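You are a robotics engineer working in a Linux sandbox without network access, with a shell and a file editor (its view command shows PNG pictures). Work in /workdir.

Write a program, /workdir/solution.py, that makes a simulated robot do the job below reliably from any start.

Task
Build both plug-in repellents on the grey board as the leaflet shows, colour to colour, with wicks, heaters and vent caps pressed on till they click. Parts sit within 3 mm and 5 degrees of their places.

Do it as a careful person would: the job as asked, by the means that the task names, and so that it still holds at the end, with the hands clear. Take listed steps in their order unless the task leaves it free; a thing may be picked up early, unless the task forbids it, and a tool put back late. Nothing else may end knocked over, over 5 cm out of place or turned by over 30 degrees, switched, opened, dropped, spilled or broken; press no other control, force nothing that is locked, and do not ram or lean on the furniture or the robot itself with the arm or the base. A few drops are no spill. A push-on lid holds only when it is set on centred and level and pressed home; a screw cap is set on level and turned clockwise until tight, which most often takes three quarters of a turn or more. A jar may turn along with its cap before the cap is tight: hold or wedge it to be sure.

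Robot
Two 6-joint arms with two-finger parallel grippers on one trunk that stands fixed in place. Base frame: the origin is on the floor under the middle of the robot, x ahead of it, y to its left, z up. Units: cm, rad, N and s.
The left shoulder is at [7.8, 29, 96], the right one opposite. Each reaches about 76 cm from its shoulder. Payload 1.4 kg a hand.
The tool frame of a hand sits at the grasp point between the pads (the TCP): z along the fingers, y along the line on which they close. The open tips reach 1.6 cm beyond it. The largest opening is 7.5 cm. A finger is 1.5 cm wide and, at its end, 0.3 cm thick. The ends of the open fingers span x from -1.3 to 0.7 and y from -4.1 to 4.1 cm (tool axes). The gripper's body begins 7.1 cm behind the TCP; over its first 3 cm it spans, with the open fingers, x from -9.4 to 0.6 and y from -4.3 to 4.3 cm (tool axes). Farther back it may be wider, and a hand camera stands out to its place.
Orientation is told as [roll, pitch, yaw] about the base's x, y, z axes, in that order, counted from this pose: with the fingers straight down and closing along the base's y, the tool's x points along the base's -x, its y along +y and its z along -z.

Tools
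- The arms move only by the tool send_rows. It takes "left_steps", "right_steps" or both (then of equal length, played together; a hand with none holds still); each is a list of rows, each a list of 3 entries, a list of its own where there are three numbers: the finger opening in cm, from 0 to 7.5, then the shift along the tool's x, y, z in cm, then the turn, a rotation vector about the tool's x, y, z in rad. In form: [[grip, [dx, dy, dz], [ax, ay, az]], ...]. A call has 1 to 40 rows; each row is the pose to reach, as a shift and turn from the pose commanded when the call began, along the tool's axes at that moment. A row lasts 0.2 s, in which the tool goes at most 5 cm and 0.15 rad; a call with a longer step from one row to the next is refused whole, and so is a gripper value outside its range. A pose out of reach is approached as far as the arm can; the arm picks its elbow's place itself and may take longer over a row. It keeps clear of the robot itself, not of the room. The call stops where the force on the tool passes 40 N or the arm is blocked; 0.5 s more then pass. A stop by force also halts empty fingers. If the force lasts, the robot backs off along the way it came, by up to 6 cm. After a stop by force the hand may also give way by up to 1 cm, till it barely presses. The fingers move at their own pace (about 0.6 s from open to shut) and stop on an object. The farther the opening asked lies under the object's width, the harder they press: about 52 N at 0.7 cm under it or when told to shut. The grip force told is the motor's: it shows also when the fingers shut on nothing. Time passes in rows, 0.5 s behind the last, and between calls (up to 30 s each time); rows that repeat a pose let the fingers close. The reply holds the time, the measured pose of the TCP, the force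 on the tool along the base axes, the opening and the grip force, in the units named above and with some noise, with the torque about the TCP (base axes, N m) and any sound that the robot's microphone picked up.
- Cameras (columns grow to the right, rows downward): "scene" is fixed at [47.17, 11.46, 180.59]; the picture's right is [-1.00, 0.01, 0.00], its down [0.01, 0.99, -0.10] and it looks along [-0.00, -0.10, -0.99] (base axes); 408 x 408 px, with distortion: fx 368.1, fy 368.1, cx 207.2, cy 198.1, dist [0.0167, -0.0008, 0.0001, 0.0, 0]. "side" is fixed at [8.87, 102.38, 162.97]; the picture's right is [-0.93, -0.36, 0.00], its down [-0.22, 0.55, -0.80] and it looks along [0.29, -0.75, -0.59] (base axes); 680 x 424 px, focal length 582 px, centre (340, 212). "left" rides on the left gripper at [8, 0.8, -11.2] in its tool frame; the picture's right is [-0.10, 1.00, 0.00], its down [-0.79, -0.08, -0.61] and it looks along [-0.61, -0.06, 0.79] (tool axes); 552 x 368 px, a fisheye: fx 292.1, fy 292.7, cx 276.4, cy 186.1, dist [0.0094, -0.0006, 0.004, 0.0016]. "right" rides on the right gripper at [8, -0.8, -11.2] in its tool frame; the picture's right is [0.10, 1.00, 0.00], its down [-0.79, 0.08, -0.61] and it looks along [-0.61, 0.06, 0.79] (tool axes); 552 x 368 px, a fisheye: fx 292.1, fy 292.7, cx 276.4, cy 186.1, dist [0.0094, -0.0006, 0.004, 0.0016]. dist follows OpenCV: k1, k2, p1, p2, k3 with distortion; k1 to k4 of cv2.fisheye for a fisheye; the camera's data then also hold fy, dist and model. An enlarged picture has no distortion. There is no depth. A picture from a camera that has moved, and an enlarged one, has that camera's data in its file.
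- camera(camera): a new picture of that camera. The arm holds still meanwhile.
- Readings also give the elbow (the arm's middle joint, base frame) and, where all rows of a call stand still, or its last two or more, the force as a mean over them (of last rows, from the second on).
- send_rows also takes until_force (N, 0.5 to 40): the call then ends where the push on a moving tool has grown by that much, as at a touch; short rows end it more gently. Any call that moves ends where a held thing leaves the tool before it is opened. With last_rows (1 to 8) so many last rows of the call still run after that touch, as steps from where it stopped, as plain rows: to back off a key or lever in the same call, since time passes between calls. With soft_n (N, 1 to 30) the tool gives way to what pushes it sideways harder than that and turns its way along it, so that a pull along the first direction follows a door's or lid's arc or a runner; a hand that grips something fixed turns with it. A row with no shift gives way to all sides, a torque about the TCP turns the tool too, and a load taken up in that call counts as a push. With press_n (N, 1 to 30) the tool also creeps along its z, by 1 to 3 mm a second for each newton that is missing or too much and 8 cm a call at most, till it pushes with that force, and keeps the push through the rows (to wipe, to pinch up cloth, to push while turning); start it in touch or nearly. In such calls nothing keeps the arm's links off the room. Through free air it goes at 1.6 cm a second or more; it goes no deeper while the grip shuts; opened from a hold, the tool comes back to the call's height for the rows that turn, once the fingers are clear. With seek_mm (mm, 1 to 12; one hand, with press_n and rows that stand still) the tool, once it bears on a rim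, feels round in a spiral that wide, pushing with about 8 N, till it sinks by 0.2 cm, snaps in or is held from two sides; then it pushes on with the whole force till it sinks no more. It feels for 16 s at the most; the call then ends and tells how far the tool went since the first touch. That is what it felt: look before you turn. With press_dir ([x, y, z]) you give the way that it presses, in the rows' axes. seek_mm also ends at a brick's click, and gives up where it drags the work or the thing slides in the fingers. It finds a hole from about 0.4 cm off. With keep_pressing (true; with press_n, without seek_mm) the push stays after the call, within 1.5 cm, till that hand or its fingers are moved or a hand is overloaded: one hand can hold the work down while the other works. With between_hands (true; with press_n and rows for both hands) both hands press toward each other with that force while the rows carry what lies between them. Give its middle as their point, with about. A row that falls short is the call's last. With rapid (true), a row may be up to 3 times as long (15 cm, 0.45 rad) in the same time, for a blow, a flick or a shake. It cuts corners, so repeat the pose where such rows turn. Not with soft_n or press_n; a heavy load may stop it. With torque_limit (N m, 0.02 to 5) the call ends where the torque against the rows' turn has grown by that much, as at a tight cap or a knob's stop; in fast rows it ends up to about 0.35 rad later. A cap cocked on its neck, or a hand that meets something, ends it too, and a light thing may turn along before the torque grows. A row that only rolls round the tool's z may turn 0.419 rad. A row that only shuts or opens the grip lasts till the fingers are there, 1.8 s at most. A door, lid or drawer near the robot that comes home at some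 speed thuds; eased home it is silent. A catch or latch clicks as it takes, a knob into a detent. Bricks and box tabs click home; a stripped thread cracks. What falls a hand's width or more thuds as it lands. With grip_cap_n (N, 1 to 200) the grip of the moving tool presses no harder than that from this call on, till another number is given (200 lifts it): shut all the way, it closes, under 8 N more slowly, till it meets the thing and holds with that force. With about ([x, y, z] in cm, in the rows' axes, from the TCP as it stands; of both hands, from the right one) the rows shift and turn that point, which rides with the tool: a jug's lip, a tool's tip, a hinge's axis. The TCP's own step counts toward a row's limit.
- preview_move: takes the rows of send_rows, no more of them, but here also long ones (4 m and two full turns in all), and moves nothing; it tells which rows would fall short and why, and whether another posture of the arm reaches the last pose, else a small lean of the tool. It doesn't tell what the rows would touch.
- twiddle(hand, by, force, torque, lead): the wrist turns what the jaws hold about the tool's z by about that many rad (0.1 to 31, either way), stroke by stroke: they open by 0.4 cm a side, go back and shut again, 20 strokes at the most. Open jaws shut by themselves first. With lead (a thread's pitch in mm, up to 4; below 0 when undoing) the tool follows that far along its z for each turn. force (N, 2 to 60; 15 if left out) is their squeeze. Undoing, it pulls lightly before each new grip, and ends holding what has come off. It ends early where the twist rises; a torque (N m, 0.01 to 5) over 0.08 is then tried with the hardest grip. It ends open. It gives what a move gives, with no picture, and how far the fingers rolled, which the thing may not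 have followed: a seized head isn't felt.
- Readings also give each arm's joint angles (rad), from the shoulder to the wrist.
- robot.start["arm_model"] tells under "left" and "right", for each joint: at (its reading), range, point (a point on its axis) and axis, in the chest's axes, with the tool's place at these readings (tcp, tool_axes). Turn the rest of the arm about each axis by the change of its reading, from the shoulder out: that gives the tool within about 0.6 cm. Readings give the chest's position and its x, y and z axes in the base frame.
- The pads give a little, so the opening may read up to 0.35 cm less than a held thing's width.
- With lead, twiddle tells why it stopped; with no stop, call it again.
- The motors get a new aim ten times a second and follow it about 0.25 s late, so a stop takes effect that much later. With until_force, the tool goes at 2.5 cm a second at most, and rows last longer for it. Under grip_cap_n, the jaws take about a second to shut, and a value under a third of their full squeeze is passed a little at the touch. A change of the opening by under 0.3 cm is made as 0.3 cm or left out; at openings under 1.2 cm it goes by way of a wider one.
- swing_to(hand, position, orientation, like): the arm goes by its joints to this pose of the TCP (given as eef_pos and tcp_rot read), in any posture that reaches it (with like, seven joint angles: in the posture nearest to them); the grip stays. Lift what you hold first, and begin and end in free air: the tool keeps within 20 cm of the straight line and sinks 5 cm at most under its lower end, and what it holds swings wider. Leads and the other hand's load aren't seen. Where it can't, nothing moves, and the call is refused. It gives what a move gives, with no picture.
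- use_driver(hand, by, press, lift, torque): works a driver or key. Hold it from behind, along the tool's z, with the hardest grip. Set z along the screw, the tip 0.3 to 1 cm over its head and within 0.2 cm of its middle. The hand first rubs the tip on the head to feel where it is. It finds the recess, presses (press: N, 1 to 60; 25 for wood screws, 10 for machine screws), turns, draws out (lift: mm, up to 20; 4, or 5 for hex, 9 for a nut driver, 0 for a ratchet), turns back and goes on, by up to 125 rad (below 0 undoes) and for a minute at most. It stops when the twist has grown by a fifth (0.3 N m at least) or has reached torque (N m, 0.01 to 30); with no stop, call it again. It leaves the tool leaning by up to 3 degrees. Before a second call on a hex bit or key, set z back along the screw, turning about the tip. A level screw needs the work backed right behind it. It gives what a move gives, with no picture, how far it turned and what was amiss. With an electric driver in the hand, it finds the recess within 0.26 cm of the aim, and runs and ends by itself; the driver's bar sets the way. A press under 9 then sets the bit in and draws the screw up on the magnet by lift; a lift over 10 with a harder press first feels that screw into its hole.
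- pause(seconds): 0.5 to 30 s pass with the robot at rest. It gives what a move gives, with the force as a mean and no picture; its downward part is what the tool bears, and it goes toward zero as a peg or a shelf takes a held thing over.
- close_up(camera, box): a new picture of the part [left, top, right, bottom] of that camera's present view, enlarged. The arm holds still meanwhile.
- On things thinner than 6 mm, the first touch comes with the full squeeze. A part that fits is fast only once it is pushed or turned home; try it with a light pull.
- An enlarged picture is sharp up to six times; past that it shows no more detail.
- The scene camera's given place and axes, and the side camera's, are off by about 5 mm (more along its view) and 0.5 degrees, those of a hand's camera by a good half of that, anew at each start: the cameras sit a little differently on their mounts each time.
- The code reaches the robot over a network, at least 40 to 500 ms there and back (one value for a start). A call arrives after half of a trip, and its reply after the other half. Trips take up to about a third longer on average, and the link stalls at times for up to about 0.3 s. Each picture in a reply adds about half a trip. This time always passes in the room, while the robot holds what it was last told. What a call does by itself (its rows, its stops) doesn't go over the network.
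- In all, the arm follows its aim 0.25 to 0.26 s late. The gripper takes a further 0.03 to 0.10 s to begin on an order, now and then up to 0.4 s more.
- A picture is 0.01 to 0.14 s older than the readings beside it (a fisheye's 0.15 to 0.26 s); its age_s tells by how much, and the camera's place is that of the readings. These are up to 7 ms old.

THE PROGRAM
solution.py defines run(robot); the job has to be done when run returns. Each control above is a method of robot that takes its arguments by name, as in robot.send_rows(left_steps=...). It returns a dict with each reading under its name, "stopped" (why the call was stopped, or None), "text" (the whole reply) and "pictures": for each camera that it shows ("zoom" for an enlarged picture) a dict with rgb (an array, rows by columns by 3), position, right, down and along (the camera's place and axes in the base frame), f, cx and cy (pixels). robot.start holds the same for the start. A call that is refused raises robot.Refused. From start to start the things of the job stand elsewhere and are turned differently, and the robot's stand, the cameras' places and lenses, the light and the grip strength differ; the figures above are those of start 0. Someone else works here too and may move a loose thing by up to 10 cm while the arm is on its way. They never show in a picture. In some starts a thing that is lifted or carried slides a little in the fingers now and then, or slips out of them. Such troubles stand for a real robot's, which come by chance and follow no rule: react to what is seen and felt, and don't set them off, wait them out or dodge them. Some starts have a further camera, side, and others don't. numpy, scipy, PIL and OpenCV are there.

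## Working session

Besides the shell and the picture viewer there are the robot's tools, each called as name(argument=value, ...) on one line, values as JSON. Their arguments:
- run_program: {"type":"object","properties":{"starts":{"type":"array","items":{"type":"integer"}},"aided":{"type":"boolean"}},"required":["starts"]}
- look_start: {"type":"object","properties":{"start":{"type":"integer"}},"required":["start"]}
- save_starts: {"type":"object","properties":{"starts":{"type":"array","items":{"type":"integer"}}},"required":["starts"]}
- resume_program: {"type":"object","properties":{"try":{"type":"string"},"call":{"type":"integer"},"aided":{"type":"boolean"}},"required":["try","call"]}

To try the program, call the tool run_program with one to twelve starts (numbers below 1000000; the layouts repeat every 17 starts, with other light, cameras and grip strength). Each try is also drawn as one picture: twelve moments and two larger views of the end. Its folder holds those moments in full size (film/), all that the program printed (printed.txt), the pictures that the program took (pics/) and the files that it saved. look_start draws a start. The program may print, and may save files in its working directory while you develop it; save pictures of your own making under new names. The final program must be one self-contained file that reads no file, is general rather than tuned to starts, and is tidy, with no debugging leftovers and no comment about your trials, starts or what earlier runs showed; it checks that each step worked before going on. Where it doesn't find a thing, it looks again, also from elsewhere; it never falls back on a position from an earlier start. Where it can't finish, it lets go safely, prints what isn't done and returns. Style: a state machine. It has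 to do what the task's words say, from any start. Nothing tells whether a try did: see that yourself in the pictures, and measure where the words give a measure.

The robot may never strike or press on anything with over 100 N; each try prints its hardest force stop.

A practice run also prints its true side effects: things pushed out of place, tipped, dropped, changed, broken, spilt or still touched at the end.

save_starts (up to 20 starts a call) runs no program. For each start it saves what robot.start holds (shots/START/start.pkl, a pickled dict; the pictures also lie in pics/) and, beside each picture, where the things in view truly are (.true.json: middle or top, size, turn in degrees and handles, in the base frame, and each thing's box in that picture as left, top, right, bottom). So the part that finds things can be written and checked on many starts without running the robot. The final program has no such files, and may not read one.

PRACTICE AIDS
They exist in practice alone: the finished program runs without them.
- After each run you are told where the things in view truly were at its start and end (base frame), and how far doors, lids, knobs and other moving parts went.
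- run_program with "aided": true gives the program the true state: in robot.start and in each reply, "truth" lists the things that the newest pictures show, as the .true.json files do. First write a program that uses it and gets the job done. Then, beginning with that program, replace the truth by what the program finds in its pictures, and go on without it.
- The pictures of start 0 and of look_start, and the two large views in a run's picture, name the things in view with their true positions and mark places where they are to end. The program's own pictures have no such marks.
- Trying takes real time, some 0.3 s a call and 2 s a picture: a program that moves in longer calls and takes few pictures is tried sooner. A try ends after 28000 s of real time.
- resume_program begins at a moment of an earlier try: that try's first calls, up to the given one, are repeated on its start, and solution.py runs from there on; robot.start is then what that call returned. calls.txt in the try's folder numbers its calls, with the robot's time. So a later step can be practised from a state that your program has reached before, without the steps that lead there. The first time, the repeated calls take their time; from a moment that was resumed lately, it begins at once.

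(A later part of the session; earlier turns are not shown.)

```bash
cd /workdir && cat src/a_base.py src/b_shape.py src/c_view.py
```

```text
import collections
import functools
import itertools
import math

import cv2
import numpy as np
from scipy.spatial import ConvexHull
from scipy.spatial.transform import Rotation

X, Y, Z = np.eye(3)
HANDS = ("left", "right")


# ---------------------------------------------------------------- rigid poses

def turn(vector):
    return cv2.Rodrigues(np.asarray(vector, float))[0]


def turn_of(matrix):
    return Rotation.from_matrix(matrix[:3, :3]).as_rotvec()


def pose(position=(0, 0, 0), axes=None):
    out = np.eye(4)
    out[:3, 3] = position
    if axes is not None:
        out[:3, :3] = axes
    return out


def spin(vector):
    return pose(axes=turn(vector))


def inv(frame):
    return pose(-frame[:3, :3].T @ frame[:3, 3], frame[:3, :3].T)


def apply(frame, points):
    return np.asarray(points, float) @ frame[:3, :3].T + frame[:3, 3]


def unit(vector):
    vector = np.asarray(vector, float)
    return vector / np.maximum(np.linalg.norm(vector, axis=-1, keepdims=True), 1e-12)


def shifted(frame, shift):
    return pose(frame[:3, 3] + shift, frame[:3, :3])


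def hand_axes(heading, tilt):
    """Tool axes with the fingers leaning from straight down towards the heading, away from the camera."""
    return turn(Z * heading) @ turn(-Y * tilt) @ np.diag([-1.0, 1.0, -1.0])


# ---------------------------------------------------------------- arm kinematics

BASE = {"left": np.array([6.0, 30.0, 96.0]), "right": np.array([6.0, -30.0, 96.0])}
SIGN = {"left": -1.0, "right": 1.0}
SHOULDER, UPPER, FORE, FORE_BEND, WRIST = 2.0, 26.4, 25.224, 0.2402, 7.38
WRIST_IN_TOOL = np.array([-4.39, 0.0, -16.65])
LOW = np.array([-2.58, -1.535, 0.24, -1.535, -1.535, -2.059])
HIGH = np.array([2.58, 2.059, 3.054, 1.535, 1.535, 2.059])


def forward(hand, q):
    """Tool pose for the joint angles: heading, shoulder, elbow, wrist pitch, wrist yaw, roll."""
    axes = turn(Z * q[0])
    bend = q[1] + q[2] - FORE_BEND
    pitch = q[1] + q[2] + q[3]
    reach = SHOULDER + UPPER * math.sin(q[1]) + FORE * math.sin(bend) + WRIST * math.sin(pitch)
    rise = UPPER * math.cos(q[1]) + FORE * math.cos(bend) + WRIST * math.cos(pitch)
    wrist = BASE[hand] + axes @ [reach, 0.0, rise]
    axes = axes @ turn(Y * pitch) @ turn(X * q[4]) @ turn(Z * q[5])
    return pose(wrist - axes @ WRIST_IN_TOOL, axes)


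def inverse(hand, tools):
    """Joint angles for one or many tool poses, and how far (rad) they stay from the arm's limits."""
    axes = tools[..., :3, :3]
    wrist = tools[..., :3, 3] + axes @ WRIST_IN_TOOL - BASE[hand]
    heading = np.arctan2(wrist[..., 1], wrist[..., 0])
    cos, sin = np.cos(heading), np.sin(heading)
    ahead = cos[..., None] * axes[..., 0, :] + sin[..., None] * axes[..., 1, :]
    aside = -sin[..., None] * axes[..., 0, :] + cos[..., None] * axes[..., 1, :]
    pitch = np.mod(np.arctan2(ahead[..., 2], axes[..., 2, 2]) + 0.8, 2 * np.pi) - 0.8
    yaw = -np.arcsin(np.clip(aside[..., 2], -1, 1))
    roll = np.arctan2(aside[..., 0], aside[..., 1])
    reach = np.hypot(wrist[..., 0], wrist[..., 1]) - SHOULDER - WRIST * np.sin(pitch)
    rise = wrist[..., 2] - WRIST * np.cos(pitch)
    span = np.hypot(reach, rise)
    bend = np.arccos(np.clip((span ** 2 - UPPER ** 2 - FORE ** 2) / (2 * UPPER * FORE), -1, 1))
    shoulder = np.arctan2(reach, rise) - np.arctan2(FORE * np.sin(bend), UPPER + FORE * np.cos(bend))
    elbow = bend + FORE_BEND
    q = np.stack([heading, shoulder, elbow, pitch - shoulder - elbow, yaw, roll], -1)
    room = np.minimum(q - LOW, HIGH - q)
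    room[..., 2] = np.minimum((UPPER + FORE - span) / 10.0, HIGH[2] - elbow)
    room[..., 4] -= 0.15
    return q, room.min(-1)


def tool_pose(reply, hand):
    axes = Rotation.from_euler("xyz", reply[hand + "_tcp_rot"]).as_matrix() @ np.diag([-1.0, 1.0, -1.0])
    return pose(reply[hand + "_eef_pos"], axes)


# ---------------------------------------------------------------- shapes that can be ray-cast and outlined

PALETTE = {"table": (105, 135, 115), "white": (172, 176, 174), "plate": (62, 70, 78), "grey": (72, 80, 86),
           "black": (33, 34, 33), "orange": (150, 85, 38), "blue": (44, 78, 118), "amber": (130, 108, 52),
           "wood": (135, 103, 62), "steel": (130, 130, 130), "hole": (22, 22, 22), "ink": (60, 60, 60),
           "unknown": (100, 105, 105)}
PAINT = {name: index for index, name in enumerate(PALETTE)}
TONES = np.log(np.array(list(PALETTE.values()), float) + 8.0)
CORNERS = np.array([[x, y, z] for x in (0, 1) for y in (0, 1) for z in (0, 1)])


class Shape:
    """A rigid model made of turned profiles and convex blocks, in its own frame (cm)."""

    def __init__(self):
        self.cones = np.zeros((0, 8))
        self.blocks = []
        self.marks = np.zeros((0, 7))

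    def lathe(self, profile, centre=(0.0, 0.0), samples=40):
        """Profile rows are (radius, height, paint up to the next row, trust in the circle at this row)."""
        angle = np.arange(samples) * 2 * np.pi / samples
        out = np.stack([np.cos(angle), np.sin(angle), 0 * angle], 1)
        for (r0, z0, paint, trust), following in zip(profile, profile[1:] + [None]):
            if following:
                self.cones = np.vstack([self.cones, [*centre, r0, z0, *following[:2], PAINT[paint], 1.0]])
            if trust:
                ring = np.c_[out * r0 + [*centre, z0], np.cross(Z, out), np.full(samples, trust)]
                self.marks = np.vstack([self.marks, ring[::1 if r0 > 0.7 else 2 if r0 > 0.35 else 4]])
        return self

    def line(self, start, end, trust, samples):
        start, end = np.asarray(start, float), np.asarray(end, float)
        part = (np.arange(samples)[:, None] + 0.5) / samples
        rows = np.c_[start + part * (end - start), np.tile([*unit(end - start), trust], (samples, 1))]
        self.marks = np.vstack([self.marks, rows])
        return self

    def block(self, points, paint):
        """The convex hull of the points."""
        planes = np.unique(ConvexHull(points).equations.round(5), axis=0)
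        self.blocks.append((planes, PAINT[paint], np.asarray(points, float)))
        return self

    def box(self, low, high, paint, trust=1.0, samples=(12, 12, 4)):
        points = np.asarray(low) + CORNERS * (np.asarray(high) - low)
        for index, corner in enumerate(CORNERS):
            for axis in np.flatnonzero(corner == 0):
                self.line(points[index], points[index + (4, 2, 1)[axis]], trust, samples[axis])
        return self.block(points, paint)

    def outline(self, eye):
        """Edge samples (point, tangent, trust), with the silhouettes of the turned faces seen from eye."""
        cx, cy, r0, z0, r1, z1 = self.cones[np.abs(self.cones[:, 3] - self.cones[:, 5]) > 0.25, :6].T
        away = np.hypot(eye[0] - cx, eye[1] - cy)
        ratio = (r0 + (r1 - r0) / (z1 - z0) * (eye[2] - z0)) / np.maximum(away, 1e-6)
        rows = [self.marks]
        for side in (-1, 1):
            angle = np.arctan2(eye[1] - cy, eye[0] - cx) + side * np.arccos(np.clip(ratio, -1, 1))
            start = np.stack([cx + r0 * np.cos(angle), cy + r0 * np.sin(angle), z0], 1)
            end = np.stack([cx + r1 * np.cos(angle), cy + r1 * np.sin(angle), z1], 1)
            count = np.clip(np.round(np.abs(z1 - z0) * 4), 2, 14).astype(int)
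            which = np.repeat(np.arange(len(count)), count)
            part = ((np.arange(len(which)) - (np.cumsum(count) - count)[which] + 0.5) / count[which])[:, None]
            rows.append(np.c_[(start[which] + part * (end - start)[which]), unit(end - start)[which],
                              np.abs(ratio[which]) < 1])
        return np.vstack(rows)

    def cast(self, eye, rays):
        """Depth, paint and normal of the first face that each unit ray from eye meets."""
        depth, paint, normal = np.full(len(rays), np.inf), np.zeros(len(rays), int), np.zeros((len(rays), 3))
        dx, dy, dz = rays.T[:, :, None]
        with np.errstate(divide="ignore", invalid="ignore"):
            if len(self.cones):
                cx, cy, r0, z0, r1, z1, paints, _ = self.cones.T
                ox, oy, oz = eye[0] - cx, eye[1] - cy, eye[2] - z0
                flat = np.abs(z1 - z0) < 1e-6
                slope = np.where(flat, 0.0, (r1 - r0) / (z1 - z0))
                a = dx ** 2 + dy ** 2 - (slope * dz) ** 2
                b = ox * dx + oy * dy - (r0 + slope * oz) * slope * dz
                root = np.sqrt(b ** 2 - a * (ox ** 2 + oy ** 2 - (r0 + slope * oz) ** 2))
                hits = -oz / dz
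                radius = np.hypot(ox + hits * dx, oy + hits * dy)
                hits = np.where(flat & (hits > 0) & ((radius - r0) * (radius - r1) <= 0), hits, np.inf)
                for t in ((-b - root) / a, (-b + root) / a):
                    z = oz + t * dz
                    hits = np.where(~flat & (t > 0) & (z * (z - z1 + z0) <= 0) & (t < hits), t, hits)
                first = hits.argmin(1)
                depth, paint = hits.min(1), paints[first].astype(int)
                out = (eye + np.minimum(depth, 1e3)[:, None] * rays)[:, :2] - self.cones[first, :2]
                normal = np.where(flat[first, None], Z, unit(np.c_[unit(out), -slope[first]]))
            for planes, colour, _ in self.blocks:
                speed = rays @ planes[:, :3].T
                t = -(planes[:, :3] @ eye + planes[:, 3]) / speed
                enter = np.where(speed < 0, t, -np.inf)
                near = enter.max(1)
                hit = (near < np.where(speed >= 0, t, np.inf).min(1)) & (near > 0) & (near < depth)
                depth[hit], paint[hit], normal[hit] = near[hit], colour, planes[enter.argmax(1)[hit], :3]
        return depth, paint, normal * -np.sign((normal * rays).sum(1))[:, None]


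# ---------------------------------------------------------------- fitting shapes to pictures

TABLE_Z = 74.0


class View:
    """An undistorted picture with the camera's pose (x right, y down, z along the view)."""

    def __init__(self, picture, camera=None):
        axes = np.array([picture["right"], picture["down"], picture["along"]], float).T
        self.camera = pose(picture["position"], Rotation.from_matrix(axes).as_matrix()) if camera is None else camera
        self.f = float(picture["f"])
        self.centre = np.array([picture["cx"], picture["cy"]], float) - 0.5
        self.rgb = np.asarray(picture["rgb"], np.float32)
        self.size = np.array(self.rgb.shape[1::-1])
        self.blurred = {}

    def smooth(self, sigma):
        sigma = round(sigma, 1)
        if sigma not in self.blurred:
            self.blurred[sigma] = cv2.GaussianBlur(self.rgb, (0, 0), sigma)
        return self.blurred[sigma]

    def project(self, points):
        local = apply(inv(self.camera), points)
        return local[..., :2] / np.maximum(local[..., 2:], 0.1) * self.f + self.centre

    def rays(self, pixels):
        flat = (np.asarray(pixels, float) - self.centre) / self.f
        return unit(np.concatenate([flat, np.ones_like(flat[..., :1])], -1)) @ self.camera[:3, :3].T

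    def on_level(self, pixels, height):
        rays = self.rays(pixels)
        return self.camera[:3, 3] + rays * (height - self.camera[2, 3]) / np.minimum(rays[..., 2:], -1e-3)

    def inside(self, pixels, margin=2):
        return ((pixels >= margin) & (pixels <= self.size - 1 - margin)).all(-1)

    def cast(self, bodies, pixels):
        """What a list of (shape, pose) shows at these pixels: depth, paint, normal."""
        eye, rays = self.camera[:3, 3], self.rays(pixels)
        depth, paint = np.full(len(rays), np.inf), np.full(len(rays), PAINT["table"])
        normal = np.tile(Z, (len(rays), 1))
        for shape, frame in bodies:
            d, p, n = shape.cast(apply(inv(frame), eye), rays @ frame[:3, :3])
            hit = d < depth
            depth[hit], paint[hit], normal[hit] = d[hit], p[hit], n[hit] @ frame[:3, :3].T
        return depth, paint, normal


def sample(image, pixels):
    pixels = pixels.astype(np.float32)
    return cv2.remap(image, pixels[..., 0], pixels[..., 1], cv2.INTER_LINEAR, borderMode=cv2.BORDER_REPLICATE)


class Edges:
    """The visible edge samples of a posed shape, with the change of colour to expect across each."""

    def __init__(self, view, shape, frame, others=(), gap=1.2):
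        eye = view.camera[:3, 3]
        rows = shape.outline(apply(inv(frame), eye))
        points = apply(frame, rows[:, :3])
        pixels = view.project(points)
        index = np.flatnonzero((rows[:, 6] > 0) & view.inside(pixels, 3))
        points, pixels = points[index], pixels[index]
        across = unit(view.project(points + 0.01 * rows[index, 3:6] @ frame[:3, :3].T) - pixels)[:, ::-1] * [1, -1]
        sides = np.r_[pixels - gap * across, pixels + gap * across]
        depth, paint, normal = view.cast([(shape, frame), *others], sides)
        depth, paint, normal = depth.reshape(2, -1), paint.reshape(2, -1), normal.reshape(2, -1, 3)
        distance = np.linalg.norm(points - eye, axis=1)
        slack = 0.12 + np.sqrt(5 * gap * distance / view.f)
        free = view.cast([(shape, frame), *others], pixels)[0] > distance - 0.08
        seen = free & (np.abs(depth.min(0) - distance) < slack)
        step = (paint[0] != paint[1]) | ((normal[0] * normal[1]).sum(1) < 0.8)
        shade = 0.22 * np.clip(normal[..., 2] - 1, -2.0, 0)
        change = TONES[paint[1]] - TONES[paint[0]] + (shade[1] - shade[0])[:, None]
        keep = seen & step
        self.index, self.local = index[keep], rows[index[keep], :3]
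        self.pixels, self.across, self.change = pixels[keep], across[keep], change[keep]
        self.plain = (paint[0] == paint[1])[keep]
        self.vague = (paint == PAINT["unknown"]).any(0)[keep]
        self.trust = rows[index[keep], 6] * np.where(self.plain, 0.6, 1.0)

    def __len__(self):
        return len(self.index)

    def agreement(self, change):
        """How well (0..1) changes of log colour, one row of them per sample, fit the expected ones."""
        light, wanted = change.mean(-1), self.change.mean(-1)[:, None]
        hue, wanted_hue = change - light[..., None], (self.change - wanted)[:, None]
        size = np.linalg.norm(wanted_hue, axis=-1)
        along = (hue * wanted_hue).sum(-1) / np.maximum(size, 1e-6) ** 2
        stray = np.linalg.norm(hue - np.clip(along, 0, 1.4)[..., None] * wanted_hue, axis=-1)
        by_hue = np.clip(along / 0.5, -1, 1) * np.minimum(size / 0.2, 1)
        signed = np.clip(light * np.sign(wanted) / np.maximum(0.45 * np.abs(wanted), 0.1), -1, 1)
        sure = np.clip(np.abs(wanted) / 0.5, 0, 1)
        by_light = sure * signed + (1 - sure) * np.minimum(np.abs(light) / 0.15, 0.8)
        share = np.minimum(size / 0.3, 0.85)
        fit = np.clip(share * by_hue + (1 - share) * by_light, 0, 1)
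        fit /= 1 + (stray / (0.12 + 0.3 * size + 0.15 * np.abs(light))) ** 4
        return np.where(self.vague[:, None], np.minimum(np.linalg.norm(change, axis=-1) / 0.4, 0.6), fit)


def slide(view, shape, frame, others, reach, grain):
    """Slides the outline over the picture by up to reach (cm); gives the best score and pose.

    grain (cm) is the step of the search, and about as much as the outline may be wrong in shape."""
    edges = Edges(view, shape, frame, others)
    if len(edges) < 12:
        return 0.0, frame
    middle = apply(frame, edges.local.mean(0))
    scale = view.f / apply(inv(view.camera), middle)[2]
    step = max(grain * scale, 1.0)
    count = int(np.ceil(reach * scale / step))
    shifts = step * np.stack(np.meshgrid(*[np.arange(-count, count + 1)] * 2), -1).reshape(-1, 2)
    shifts = shifts[np.linalg.norm(shifts, axis=1) <= (count + 0.5) * step]
    image = np.log(view.smooth(0.5 * step) + 8.0)
    spots, side = edges.pixels[:, None] + shifts, step * edges.across[:, None]
    fit = edges.agreement(sample(image, spots + side) - sample(image, spots - side)) * view.inside(spots)
    scores = edges.trust @ fit / edges.trust.sum()
    best = (scores - 0.04 * (shifts ** 2).sum(1) / (reach * scale) ** 2).argmax()
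    before, after = view.rays(view.project(middle) + [[0, 0], shifts[best]])
    swing = pose(view.camera[:3, 3]) @ spin(np.cross(before, after)) @ pose(-view.camera[:3, 3])
    return scores[best], swing @ frame


def find_edges(view, edges, reach):
    """For each sample, the offset (px) across the edge to the likeliest picture edge, and its likelihood."""
    step = max(reach / 10.0, 0.5)
    half = max(int(round(1.6 / step)), 1)
    offsets = step * np.arange(-int(reach / step) - half - 1, int(reach / step) + half + 2)
    along = edges.across[:, None, ::-1] * [1, -1]
    spots = edges.pixels[:, None] + offsets[:, None] * edges.across[:, None]
    image = view.smooth(max(0.7, 0.6 * step))
    profile = sum(sample(image, spots + k * along) for k in (-1.5, 0, 1.5)) / 3
    slope = np.linalg.norm(profile[:, 2:] - profile[:, :-2], axis=-1)
    slope = slope[:, half - 1:slope.shape[1] - half + 1]
    logs = np.log(profile + 8.0)
    fit = edges.agreement(logs[:, 2 * half:] - logs[:, :-2 * half])[:, 1:-1]
    left, middle, right = slope[:, :-2], slope[:, 1:-1], slope[:, 2:]
    offsets = offsets[half + 1:-half - 1]
    fit = fit * ((middle >= left) & (middle > right)) * view.inside(spots[:, half + 1:-half - 1])
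    rows = np.arange(len(fit))
    best = (fit * middle ** 0.3 * np.exp(-0.7 * (offsets / reach) ** 2)).argmax(1)
    left, middle, right = left[rows, best], middle[rows, best], right[rows, best]
    fine = 0.5 * (left - right) / np.minimum(left - 2 * middle + right, -1e-6)
    return offsets[best] + step * np.clip(fine, -1, 1), fit[rows, best]


def nudged(frame, twist, pivot):
    return pose(pivot + twist[:3]) @ spin(twist[3:]) @ pose(-pivot) @ frame


def refine(view, shape, frame, others=(), prior=None, spread=(1.0, 0.08), reaches=(0.4, 0.25, 0.15, 0.08, 0.05)):
    """Fits the pose to the picture's edges. Gives the share of the outline that fits, and the pose.

    spread holds the standard deviations about the prior pose: of position and of angle, or of all six."""
    prior = frame if prior is None else prior
    stiffness = np.diag(1.0 / np.repeat(spread, 6 // len(spread)) ** 2)
    share = 0.0
    for reach in reaches:
        edges = Edges(view, shape, frame, others)
        if len(edges) < 12:
            return 0.0, frame
        middle = edges.local.mean(0)
        scale = view.f / apply(inv(view.camera) @ frame, middle)[2]
        reach = max(reach * scale, 2.0)
        offsets, fit = find_edges(view, edges, reach)
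        targets = edges.pixels + offsets[:, None] * edges.across
        noise = max(0.12 * reach, 0.5)
        for width in (4.0, 2.5, 1.5, 1.5):
            points, pivot = apply(frame, edges.local), apply(frame, middle)
            local = apply(inv(view.camera), points)
            slope = np.c_[edges.across, -(edges.across * local[:, :2]).sum(1) / local[:, 2]] * view.f / local[:, 2:]
            slope = slope @ view.camera[:3, :3].T
            jacobian = np.c_[slope, np.cross(points - pivot, slope)]
            error = ((targets - view.project(points)) * edges.across).sum(1)
            weight = edges.trust * fit / (1 + (error / (width * noise)) ** 2) ** 2 / (3 * noise) ** 2
            back = np.r_[apply(prior, middle) - pivot, turn_of(prior @ inv(frame))]
            twist = np.linalg.solve(jacobian.T * weight @ jacobian + stiffness,
                                    jacobian.T @ (weight * error) + stiffness @ back)
            frame = nudged(frame, twist, pivot)
        share = float(edges.trust @ (np.minimum(fit / 0.6, 1) * (np.abs(error) < 1.2 + 0.012 * scale)) / edges.trust.sum())
    return share, frame
```

```bash
cd /workdir && cat src/d_parts.py src/f_plan.py
```

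```text
# ---------------------------------------------------------------- the hand and the things of the job

TIP, TIP_FRONT, TIP_BACK = 1.6, 0.55, -0.64
FINGER = np.array([[TIP, TIP_BACK, 0.0, 0.28], [-1.03, -2.8, 0.04, 0.76], [-5.4, -6.94, 0.3, 2.55]])
SIDES = {"orange": -5.5, "blue": 5.5}
RING_Y, SOCKET, PLATE_TOP, STRIP_TOP, BLOCK_TOP = -1.95, 5.2, 1.2, 6.4, 4.7


def fingers_shape(gap):
    shape = Shape()
    for side in (-1, 1):
        tip, knee, root = ([(x, side * (gap / 2 + y), z) for x in (TIP_FRONT, back) for y in (inner, outer)]
                           for z, back, inner, outer in FINGER)
        shape.block(tip + knee, "black").block(knee + root, "black")
        shape.line(tip[0], tip[1], 1, 4).line(tip[0], tip[2], 1, 6)
        for corner in (1, 2):
            shape.line(tip[corner], knee[corner], 1, 12).line(knee[corner], root[corner], 1, 12)
    return shape.block(CORNERS * [10.25, 13, 3] + [-9.6, -6.5, -9.3], "black")


@functools.lru_cache(None)
def hand_cloud(gap):
    """Points on the fingers, the gripper's body, its motor and its camera, in the tool frame."""
    points = []
    for z in (1.6, 1.0, 0.3, -0.4, -1.03, -2.0, -3.0, -4.2, -5.4):
        back, inner, outer = (np.interp(-z, -FINGER[:, 0], column) for column in FINGER.T[1:])
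        points += [(x, side * (gap / 2 + y), z) for side in (-1, 1) for y in (inner, outer)
                   for x in np.linspace(back, TIP_FRONT, 3 if z > -1.5 else 4)]
    half = max(4.3, gap / 2 + 2.75)
    points += [(x, y, z) for z in (-6.4, -9.6) for x in np.linspace(-10, 0.65, 5) for y in np.linspace(-half, half, 5)]
    points += [(-4.4 + 3.1 * math.cos(a), 3.1 * math.sin(a), z) for z in (-12, -14.5, -17, -19.5) for a in range(6)]
    points += [(x, 0, -12.5) for x in (0.5, 2.5, 4.5, 6.5)] + list(CORNERS * [2.6, 4, 2.6] + [7.6, -2, -13.7])
    return np.array(points + [(10.2, 0, -11.1), (8.9, 0, -11.1)])


def grip(point, depth, heading, tilt):
    """The tool pose that has this point between its pads, depth beyond the TCP."""
    return pose(point, hand_axes(heading, tilt)) @ pose((0.1 * (TIP - depth), 0, -depth))


class Kind:
    """A sort of thing: its looks, the room it takes, how it rests on the table and how it is held.

    Solids are rows (is round, low corner, high corner). Grips are rows (tool pose, width, cost)."""

    def __init__(self, name, paints, shape, solids, rests=(np.eye(4),), grips=(), turned=False, middle=None):
        self.name, self.paints, self.shape = name, paints, shape
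        self.solids, self.rests, self.turned = solids, rests, turned
        points = []
        for is_round, low, high in solids:
            angle = np.arange(8) * np.pi / 4
            rim = np.c_[np.cos(angle), np.sin(angle)]
            rim = rim if is_round else np.round(rim)
            points += [np.add(low, np.subtract(high, low) * [*(0.5 + 0.5 * xy), z]) for xy in rim for z in (0, 0.5, 1)]
        self.cloud = np.array(points)
        self.middle = np.array(middle) if middle else (self.cloud.min(0) + self.cloud.max(0)) / 2
        self.radius = np.linalg.norm(self.cloud - self.middle, axis=1).max()
        self.grips = [row for row in grips if self.distance(apply(row[0], hand_cloud(row[1] + 0.4))).min() > 0.12]

    def distance(self, points):
        """Signed distance of points in the thing's frame from its solids."""
        nearest = np.full(len(points), np.inf)
        for is_round, low, high in self.solids:
            half, offset = np.subtract(high, low) / 2, points - np.add(high, low) / 2
            out = np.abs(offset) - half
            if is_round:
                out = np.c_[np.hypot(offset[:, 0], offset[:, 1]) - half[0], out[:, 2]]
            nearest = np.minimum(nearest, np.linalg.norm(np.maximum(out, 0), axis=1) + np.minimum(out.max(1), 0))
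        return nearest


def cylinder(radius, low, high, x=0.0, y=0.0):
    return True, (x - radius, y - radius, low), (x + radius, y + radius, high)


def lying(radius, middle):
    return pose(Z * radius) @ spin(Y * np.pi / 2) @ pose(-Z * middle)


PITCHES = np.radians(np.arange(-176.25, 180, 7.5))
TILTS = np.radians(np.arange(-45, 68, 7.5))


def board_kind():
    shape = Shape().box((-11, -6.25, 0), (11, 6.25, PLATE_TOP), "plate", 0.3, (24, 14, 1))
    shape.box((-10, 0.86, PLATE_TOP), (10, 5.645, STRIP_TOP), "white", 1.0, (30, 8, 8))
    solids = [(False, (-11, -6.25, 0), (11, 6.25, PLATE_TOP)), (False, (-10, 0.85, 0), (10, 5.65, STRIP_TOP))]
    top = STRIP_TOP + 0.005
    for colour, x in SIDES.items():
        shape.lathe([(2.35, PLATE_TOP, colour, 0.6), (2.35, 2.5, colour, 1), (1.9, 2.5, colour, 1),
                     (1.9, PLATE_TOP, colour, 0.4)], (x, RING_Y))
        shape.lathe([(2.005, top, colour, 0.7), (1.845, top, colour, 0.7)], (x, RING_Y + SOCKET))
        for side in (-0.95, 0.95):
            shape.lathe([(0.26, top, "hole", 0.3), (0, top, "hole", 0)], (x + side, RING_Y + SOCKET))
        solids.append(cylinder(2.35, 0, 2.5, x, RING_Y))
    return Kind("board", ("white", "plate"), shape, solids)


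def block_kind():
    low, high = (-3, -8.5, 0), (3, 8.5, BLOCK_TOP)
    return Kind("block", ("wood",), Shape().box(low, high, "wood", 1, (8, 20, 6)), [(False, low, high)])


def leaflet_kind():
    """The frame lies in the sheet: x along its foot, z up its slope, y into the stand behind it."""
    shape = Shape().block(CORNERS * [42, 0.2, 30.6] - [21, 0, 0], "white")
    corners = [(-21, 0, 0), (21, 0, 0), (21, 0, 30.6), (-21, 0, 30.6)]
    for start, end in zip(corners, corners[1:] + corners[:1]):
        shape.line(start, end, 1, 30)
    shape.box((5.7, -0.01, 2.6), (19.4, 0.1, 7.2), "ink", 0).box((-7, -0.01, 4.3), (2, 0.1, 10), "ink", 0)
    return Kind("leaflet", ("white", "orange", "blue"), shape, [(False, (-21, 0, 0), (21, 14, 30.6))], [spin(-X * np.pi / 6)], middle=(0, 0, 15.3))


def bottle_kind():
    shape = Shape().lathe([(0, 0, "amber", 0), (1.6, 0, "amber", 0.4), (1.8, 0.2, "amber", 0.4), (1.8, 1.62, "white", 1),
                           (1.8, 3.42, "amber", 1), (1.8, 3.8, "amber", 0), (1.715, 4.04, "amber", 0),
                           (1.05, 4.5, "amber", 0), (0.795, 4.6, "amber", 0.4), (0.795, 5.4, "amber", 1),
                           (0.535, 5.4, "hole", 1), (0.535, 4.0, "hole", 0), (0, 4.0, "hole", 0)])
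    grips = [(grip(Z * 3.1, 0.3, 0, pitch), 3.6, 0.0) for pitch in PITCHES]
    return Kind("bottle", ("amber",), shape, [cylinder(1.8, 0, 4.2), cylinder(0.8, 0, 5.4)],
                [np.eye(4), lying(1.8, 2.7)], grips, True)


def wick_kind():
    shape = Shape().lathe([(0, 0, "black", 0), (0.25, 0, "black", 1), (0.35, 0.25, "black", 0), (0.35, 4.9, "hole", 0),
                           (0.88, 4.9, "grey", 0), (0.88, 4.0, "white", 0.5), (1.15, 4.0, "white", 1),
                           (1.15, 5.22, "white", 0.7), (1.07, 5.3, "white", 0.7), (0.35, 5.3, "black", 1),
                           (0.35, 6.85, "black", 0), (0.25, 7.1, "black", 1), (0, 7.1, "black", 0)])
    grips = [(grip(Z * 4.65, 0.98, 0, pitch), 2.3, 0.0) for pitch in PITCHES]
    return Kind("wick", ("white", "black"), shape, [cylinder(0.35, 0, 7.1), cylinder(1.15, 4.0, 5.3)], [lying(1.15, 3.55)], grips, True)


def cap_kind(colour):
    shape = Shape().lathe([(1.55, 0, colour, 1), (2.1, 0, colour, 1), (2.1, 1.7, colour, 1), (0.59, 1.7, colour, 1),
                           (0.59, 1.0, colour, 1), (1.55, 1.0, colour, 0.5), (1.55, 0, colour, 0)])
    grips = [(grip(Z * (0.85 + 0.42 * np.sign(math.cos(pitch))), 0.85, 0, pitch), 4.2, 0.0) for pitch in PITCHES]
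    return Kind("cap", (colour,), shape, [cylinder(2.1, 0, 1.7)],
                [np.eye(4), lying(2.1, 0.85), pose(Z * 1.7) @ spin(X * np.pi)], grips, True)


def heater_kind(colour):
    shape = Shape().lathe([(1.3, 0, "white", 1), (2.5, 0, "white", 1), (2.5, 0.37, colour, 1), (2.5, 2.57, "white", 1),
                           (2.5, 3.0, "white", 1), (1.5, 3.0, "grey", 1), (1.5, 3.8, "grey", 1), (0.635, 3.8, "grey", 1),
                           (0.635, 2.0, "hole", 0), (1.3, 2.0, "hole", 0), (1.3, 0, "hole", 0)])
    shape.box((-1.74, 1.7, 0), (1.74, 6.85, 2.42), colour, 0.7, (10, 14, 7))
    for side in (-0.95, 0.95):
        shape.lathe([(0, -1.8, "steel", 0), (0.2, -1.8, "steel", 0.3), (0.2, 0, "steel", 0)], (side, SOCKET))
    solids = [cylinder(2.5, 0, 3.0), cylinder(1.5, 0, 3.8), (False, (-1.74, 0, 0), (1.74, 6.85, 2.42)),
              (False, (-1.15, 5.0, -1.8), (1.15, 5.4, 0))]
    grips = []
    for tilt in TILTS:
        for along in (-np.pi / 2, np.pi / 2):
            grips += [(grip((0, y, 1.55), 0.6, along, tilt), 3.48, cost) for y, cost in ((4.5, 0.0), (5.5, 0.3))]
            grips += [(grip(Z * 1.75, 0.4, along + swing, tilt), 5.0, 1.0 + swing ** 2)
                      for swing in np.radians(np.arange(-36, 37, 12))]
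    rests = [spin(X * 0.233) @ pose((0, 2.5, 0))]
    return Kind("heater", (colour,), shape, solids, [pose((0, -4.5, 0)) @ rest for rest in rests], grips)


BOARD, BLOCK, LEAFLET, BOTTLE, WICK = board_kind(), block_kind(), leaflet_kind(), bottle_kind(), wick_kind()
HEATER = {colour: heater_kind(colour) for colour in SIDES}
CAP = {colour: cap_kind(colour) for colour in SIDES}
ROBOT = Kind("robot", (), Shape(), [(False, (-8, -42.5, 81), (17, 42.5, 86)), cylinder(6.5, 0, 175, -1, 0),
                                cylinder(5.5, 86, 100, 6, 30), cylinder(5.5, 86, 100, 6, -30)])
HEATER_ON_BLOCK = pose((0, 1.0, BLOCK_TOP))

# Per part: its height over the table when home; the ways down from clear of everything, from just short of
# the first touch, and from where it may be let go; the point and the finger opening to press it home with.
Seat = collections.namedtuple("Seat", "height clear mouth loose press_point press_gap")
SEATS = {"bottle": Seat(PLATE_TOP, 6.5, 1.9, 0.0, None, None),
         "wick": Seat(1.7, 6.5, 5.4, 1.2, (0, 0, 5.3), 0.9),
         "heater": Seat(STRIP_TOP, 4.5, 2.9, 0.0, (0, 4.4, 2.42), 1.2),
         "cap": Seat(STRIP_TOP + 3.0, 3.5, 1.3, 0.0, (0, 0, 1.7), 2.2)}


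class Thing:
    def __init__(self, kind, frame):
        self.kind, self.pose, self.moved = kind, frame, False

    @property
    def body(self):
        return self.kind.shape, self.pose

    @property
    def middle(self):
        return apply(self.pose, self.kind.middle)

    def distance(self, points):
        return self.kind.distance(apply(inv(self.pose), points))


# ---------------------------------------------------------------- planning grips and ways

HOVER, SPARE_GAP, REGRASP_COST = 5.5, 1.8, 4.0
Move = collections.namedtuple("Move", "cost hand width grip start goal seated")


def clearances(things, points, margins):
    """The distance of each point from the table and the things, in multiples of its margin."""
    flat, margins = points.reshape(-1, 3), np.broadcast_to(margins, points.shape[:-1]).ravel()
    distance = flat[:, 2] - TABLE_Z
    for thing in things:
        corners = apply(thing.pose, thing.kind.cloud)
        near = np.flatnonzero(flat[:, 2] < corners[:, 2].max() + 3 * margins)
        beyond = np.abs(flat[near, :2] - (corners.max(0) + corners.min(0))[:2] / 2) - np.ptp(corners, axis=0)[:2] / 2
        near = near[beyond.max(1) < 3 * margins[near] + 0.5]
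        distance[near] = np.minimum(distance[near], thing.distance(flat[near]))
    return (distance / margins).reshape(points.shape[:-1])


def placed(frames, points):
    return np.einsum("...ij,pj->...pi", frames[..., :3, :3], points) + frames[..., None, :3, 3]


def arm_points(hand, q):
    """Points along the forearm and the wrist link."""
    angles = np.stack([q[..., 1], q[..., 1] + q[..., 2] - FORE_BEND, q[..., 1:4].sum(-1)], -1)
    lengths = np.array([[UPPER, FORE * part, WRIST * end] for part, end in ((0.4, 0), (0.7, 0), (1, 0), (1, 1))]).T
    reach, rise = SHOULDER + np.sin(angles) @ lengths, np.cos(angles) @ lengths
    return BASE[hand] + np.stack([reach * np.cos(q[..., :1]), reach * np.sin(q[..., :1]), rise], -1)


def hand_room(things, hand, tools, gap, slack=0.0):
    """Room (1 is just enough) about the finger ends, and about the rest of the hand and arm, at each tool pose."""
    cloud = hand_cloud(round(gap, 1))
    size = np.linalg.norm(cloud * [1, 0, 1], axis=1)
    room = clearances(things, placed(tools, cloud), 0.06 + 0.07 * size + slack)
    arm = clearances(things, arm_points(hand, inverse(hand, tools)[0]), 5.0 + slack)
    return room[..., size < 3.5].min(-1), np.minimum(room[..., size >= 3.5].min(-1), arm.min(-1) ** 3)


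def raised(tools, heights):
    out = np.repeat(tools[..., None, :, :], len(heights), -3)
    out[..., 2, 3] += heights
    return out


def posture_costs(hand, tools, rise):
    """How awkward each tool pose is for the arm, there and rise above it; infinite where it can't be had."""
    q, margin = inverse(hand, raised(tools, (0.0, rise)))
    q, margin = q[..., 0, :], margin.min(-1)
    cost = 0.012 / np.maximum(margin, 0.01) ** 2 + 0.5 * q[..., 4] ** 2 + 0.1 * q[..., 5] ** 2 + 6 * tools[..., 2, 1] ** 2
    outer = placed(tools, np.array([(10.2, 0, -11.1), (-10, 0, -6.4)]))[..., 2].min(-1)
    return np.where((margin > 0.05) & (outer > TABLE_Z + 1) & (np.abs(tools[..., 2, 1]) < 0.3)
                    & (tools[..., 2, 2] < -0.4), cost, np.inf)


def room_costs(things, hand, tools, gap, rise):
    ends, rest = (room.min(-1) for room in hand_room(things, hand, raised(tools, (0, 0.25 * rise, 0.6 * rise, rise)), gap))
    return np.where(np.minimum(ends, rest) >= 1, 0.7 * np.exp(1 - ends) + 2 * np.exp(1.5 * (1 - rest)), np.inf)


def rate_grips(things, kind, frame, grips, rise, checked=True, hands=HANDS):
    """For a thing at frame: the cost of each grip for each hand, and the spin of the thing that has this cost."""
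    level = -math.atan2(frame[2, 0], frame[2, 1]) + np.pi / 2 if abs(frame[2, 2]) < 0.7 else 0.0
    frames = np.array([frame @ spin(Z * (level + angle))
                       for angle in (np.radians(np.arange(0, 360, 10)) if kind.turned else [0.0])])
    tools = frames[:, None] @ np.array([row[0] for row in grips])
    widths = np.array([row[1] for row in grips])
    costs = np.full((len(HANDS), *tools.shape[:2]), np.inf)
    steep = (tools[..., 2, 2] < -0.4) & (np.abs(tools[..., 2, 1]) < 0.3)
    for hand in hands:
        cost = costs[HANDS.index(hand)]
        cost[steep] = posture_costs(hand, tools[steep], rise)
        for width in np.unique(widths) if checked else ():
            chosen = np.isfinite(cost) & (widths == width)
            if chosen.any():
                cost[chosen] += room_costs(things, hand, tools[chosen], width + SPARE_GAP, rise)
    return costs.min(1), frames[costs.argmin(1)]


def plan_move(things, part, seat, spots, held=None):
    """The first move on the cheapest way of the part to its seat, with up to two stops on the table.

    held is (hand, grip, width) when the part is in a hand already."""
    kind, way = part.kind, SEATS[part.kind.name]
    others = [thing for thing in things if thing is not part]
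    grips = kind.grips + ([(held[1], held[2], 0.0)] if held else [])
    if held:
        start = np.full((len(HANDS), len(grips)), np.inf)
        start[HANDS.index(held[0]), -1] = 0.0
    else:
        start, start_frames = rate_grips(things, kind, part.pose, grips, HOVER)
    if not np.isfinite(start).any():
        return None
    goal, goal_frames = rate_grips(others, kind, shifted(seat, Z * way.loose), grips, way.clear - way.loose)
    goal += [row[2] + (0.8 * math.acos(-row[0][2, 2]) ** 2 if not way.loose else 0) for row in grips]
    rests, tables, checked, chain = [], np.full((1, *goal.shape), np.inf), {}, []
    if (start + goal).min() > 2 * REGRASP_COST:
        rests = [pose((*spot, TABLE_Z)) @ spin(Z * angle) @ rest for spot in spots for rest in kind.rests[:2]
                 for angle in ([0.0] if kind.turned and abs(rest[2, 2]) > 0.9 else np.radians(np.arange(0, 360, 20)))]
    if rests:
        tables = 1.0 + np.array([rate_grips(others, kind, rest, grips, HOVER, False)[0] for rest in rests])
    for _ in range(60):
        carry, onward = [goal], []
        for _ in range(2):
            onward.append(REGRASP_COST + (tables + carry[-1]).min((1, 2)))
            carry.append(np.minimum(goal, (tables + onward[-1][:, None, None]).min(0)))
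        total = start + carry[-1]
        first = choice = np.unravel_index(total.argmin(), total.shape)
        if not np.isfinite(total[first]):
            return None
        chain = []
        for depth in (1, 0):
            if goal[choice] > carry[depth + 1][choice]:
                chain.append((tables[:, choice[0], choice[1]] + onward[depth]).argmin())
                choice = np.unravel_index((tables[chain[-1]] + carry[depth]).argmin(), total.shape)
        if all(index in checked for index in chain):
            frame = checked[chain[0]][first] if chain else shifted(goal_frames[first], -Z * way.loose)
            tool, width, _ = grips[first[1]]
            return Move(total[first], HANDS[first[0]], width, tool, None if held else start_frames[first], frame, not chain)
        for index in set(chain) - set(checked):
            tables[index], checked[index] = rate_grips(others + [Thing(kind, rests[index])], kind, rests[index], grips, HOVER)
    return None


def polar(hand, tool):
    """Bearing, radius and height about the arm's base; heading off that bearing, tilt and bank of the tool."""
    x, y, _ = tool[:3, 3] - BASE[hand]
    bank, pitch, heading = Rotation.from_matrix(tool[:3, :3] @ np.diag([-1.0, 1.0, -1.0])).as_euler("xyz")
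    bearing = math.atan2(y, x)
    return np.array([bearing, math.hypot(x, y), tool[2, 3], math.remainder(heading - bearing, 2 * np.pi), -pitch, bank])


def from_polar(hand, rows):
    bearing, radius, height, heading, tilt, bank = np.atleast_2d(rows).T
    tools = np.tile(np.eye(4), (len(radius), 1, 1))
    tools[:, :3, :3] = Rotation.from_euler("xyz", np.c_[bank, -tilt, bearing + heading]).as_matrix() * [-1, 1, -1]
    tools[:, :3, 3] = np.c_[BASE[hand][:2] + radius[:, None] * np.c_[np.cos(bearing), np.sin(bearing)], height]
    return tools


def way_through(hand, corners, step=1.0):
    """Tool poses along the way through polar corners, step rows of the arm's top speed apart and easing at the ends."""
    corners = np.array(corners)
    knots = np.linspace(0, len(corners) - 1, 30 * len(corners) - 29)
    rows = np.stack([np.interp(knots, np.arange(len(corners)), column) for column in corners.T], 1)
    tools = from_polar(hand, rows)
    turns = Rotation.from_matrix(tools[1:, :3, :3] @ tools[:-1, :3, :3].transpose(0, 2, 1)).magnitude()
    length = np.r_[0, np.cumsum(np.maximum(np.linalg.norm(np.diff(tools[:, :3, 3], axis=0), axis=1) / 4.2, turns / 0.135))]
    count = int(length[-1] / step) + 3
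    speed = np.minimum(np.minimum(np.arange(count), np.arange(count)[::-1]) * 0.4 + 0.35, 1)
    marks = np.cumsum(speed) / speed.sum() * length[-1]
    return from_polar(hand, np.stack([np.interp(marks, length, column) for column in rows.T], 1))


def plan_way(things, hand, start, end, gap, load=None):
    """Polar corners of a clear way between two tool poses. load holds the points of a held part, in the tool frame."""
    ends, best = [polar(hand, start), polar(hand, end)], (-np.inf, None)
    for rise, pull, easing in sorted(itertools.product((0, 3, 6, 10, 15, 22), (0, 5, 12), (0, 1)),
                                     key=lambda row: row[0] + 0.7 * row[1] + 5 * row[2]):
        level = min(ends[0][2], ends[1][2]) + rise
        vias = [np.r_[row[0], max(row[1] - pull, min(row[1], 32)), max(row[2], level), row[3:]] for row in ends]
        middle = np.mean(vias, axis=0) * [1, 1, 1, 1, 1 - easing, 1] + [0, 0, 0, 0, 0.25 * easing, 0]
        corners = [ends[0], vias[0], middle, vias[1], ends[1]]
        tools = way_through(hand, corners, 0.4)
        away = np.minimum(*(np.linalg.norm(tools[:, :3, 3] - tool[:3, 3], axis=1) for tool in (start, end)))
        slack = np.minimum(0.3 * away, 1.8)[:, None]
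        room = np.minimum(*hand_room(things, hand, tools, gap, slack))
        if load is not None:
            room = np.minimum(room, clearances(things, placed(tools, load), 0.3 + slack).min(-1))
        margin = inverse(hand, tools)[1]
        worth = min(room.min() / np.clip(min(room[0], room[-1]), 0.3, 1), 1 + 20 * (margin.min() - min(0.04, *margin[[0, -1]])))
        if worth > 0.95:
            return corners
        best = max(best, (worth, corners), key=lambda row: row[0])
    return best[1] if best[0] > 0.4 else None


def tip_pose(point, axes):
    """The tool pose that has the lowest edge of the finger ends at the point."""
    return pose(point, axes) @ pose((-(TIP_FRONT if axes[2, 0] < 0 else TIP_BACK), 0, -TIP))


def plan_press(things, part):
    """The hand and tool pose that push most nearly straight down on a part with the finger ends."""
    way = SEATS[part.kind.name]
    point, best = apply(part.pose, way.press_point), (np.inf, None, None)
    tools = np.array([tip_pose(point, hand_axes(heading, tilt)) for heading in np.radians(np.arange(0, 360, 10))
                      for tilt in np.radians(np.arange(3, 52, 3))])
    for hand in HANDS:
        cost = posture_costs(hand, tools, 3.0)
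        chosen = np.flatnonzero(np.isfinite(cost))
        if len(chosen):
            joint = arm_points(hand, inverse(hand, tools[chosen])[0])[:, 2] - point
            cost = cost[chosen] + 12 * np.hypot(joint[:, 0], joint[:, 1]) / joint[:, 2]
            cost += room_costs(things, hand, raised(tools[chosen], [0.45])[:, 0], way.press_gap, 3.0)
            best = min(best, (cost.min(), hand, tools[chosen[cost.argmin()]]), key=lambda row: row[0])
    return best[1:]
```

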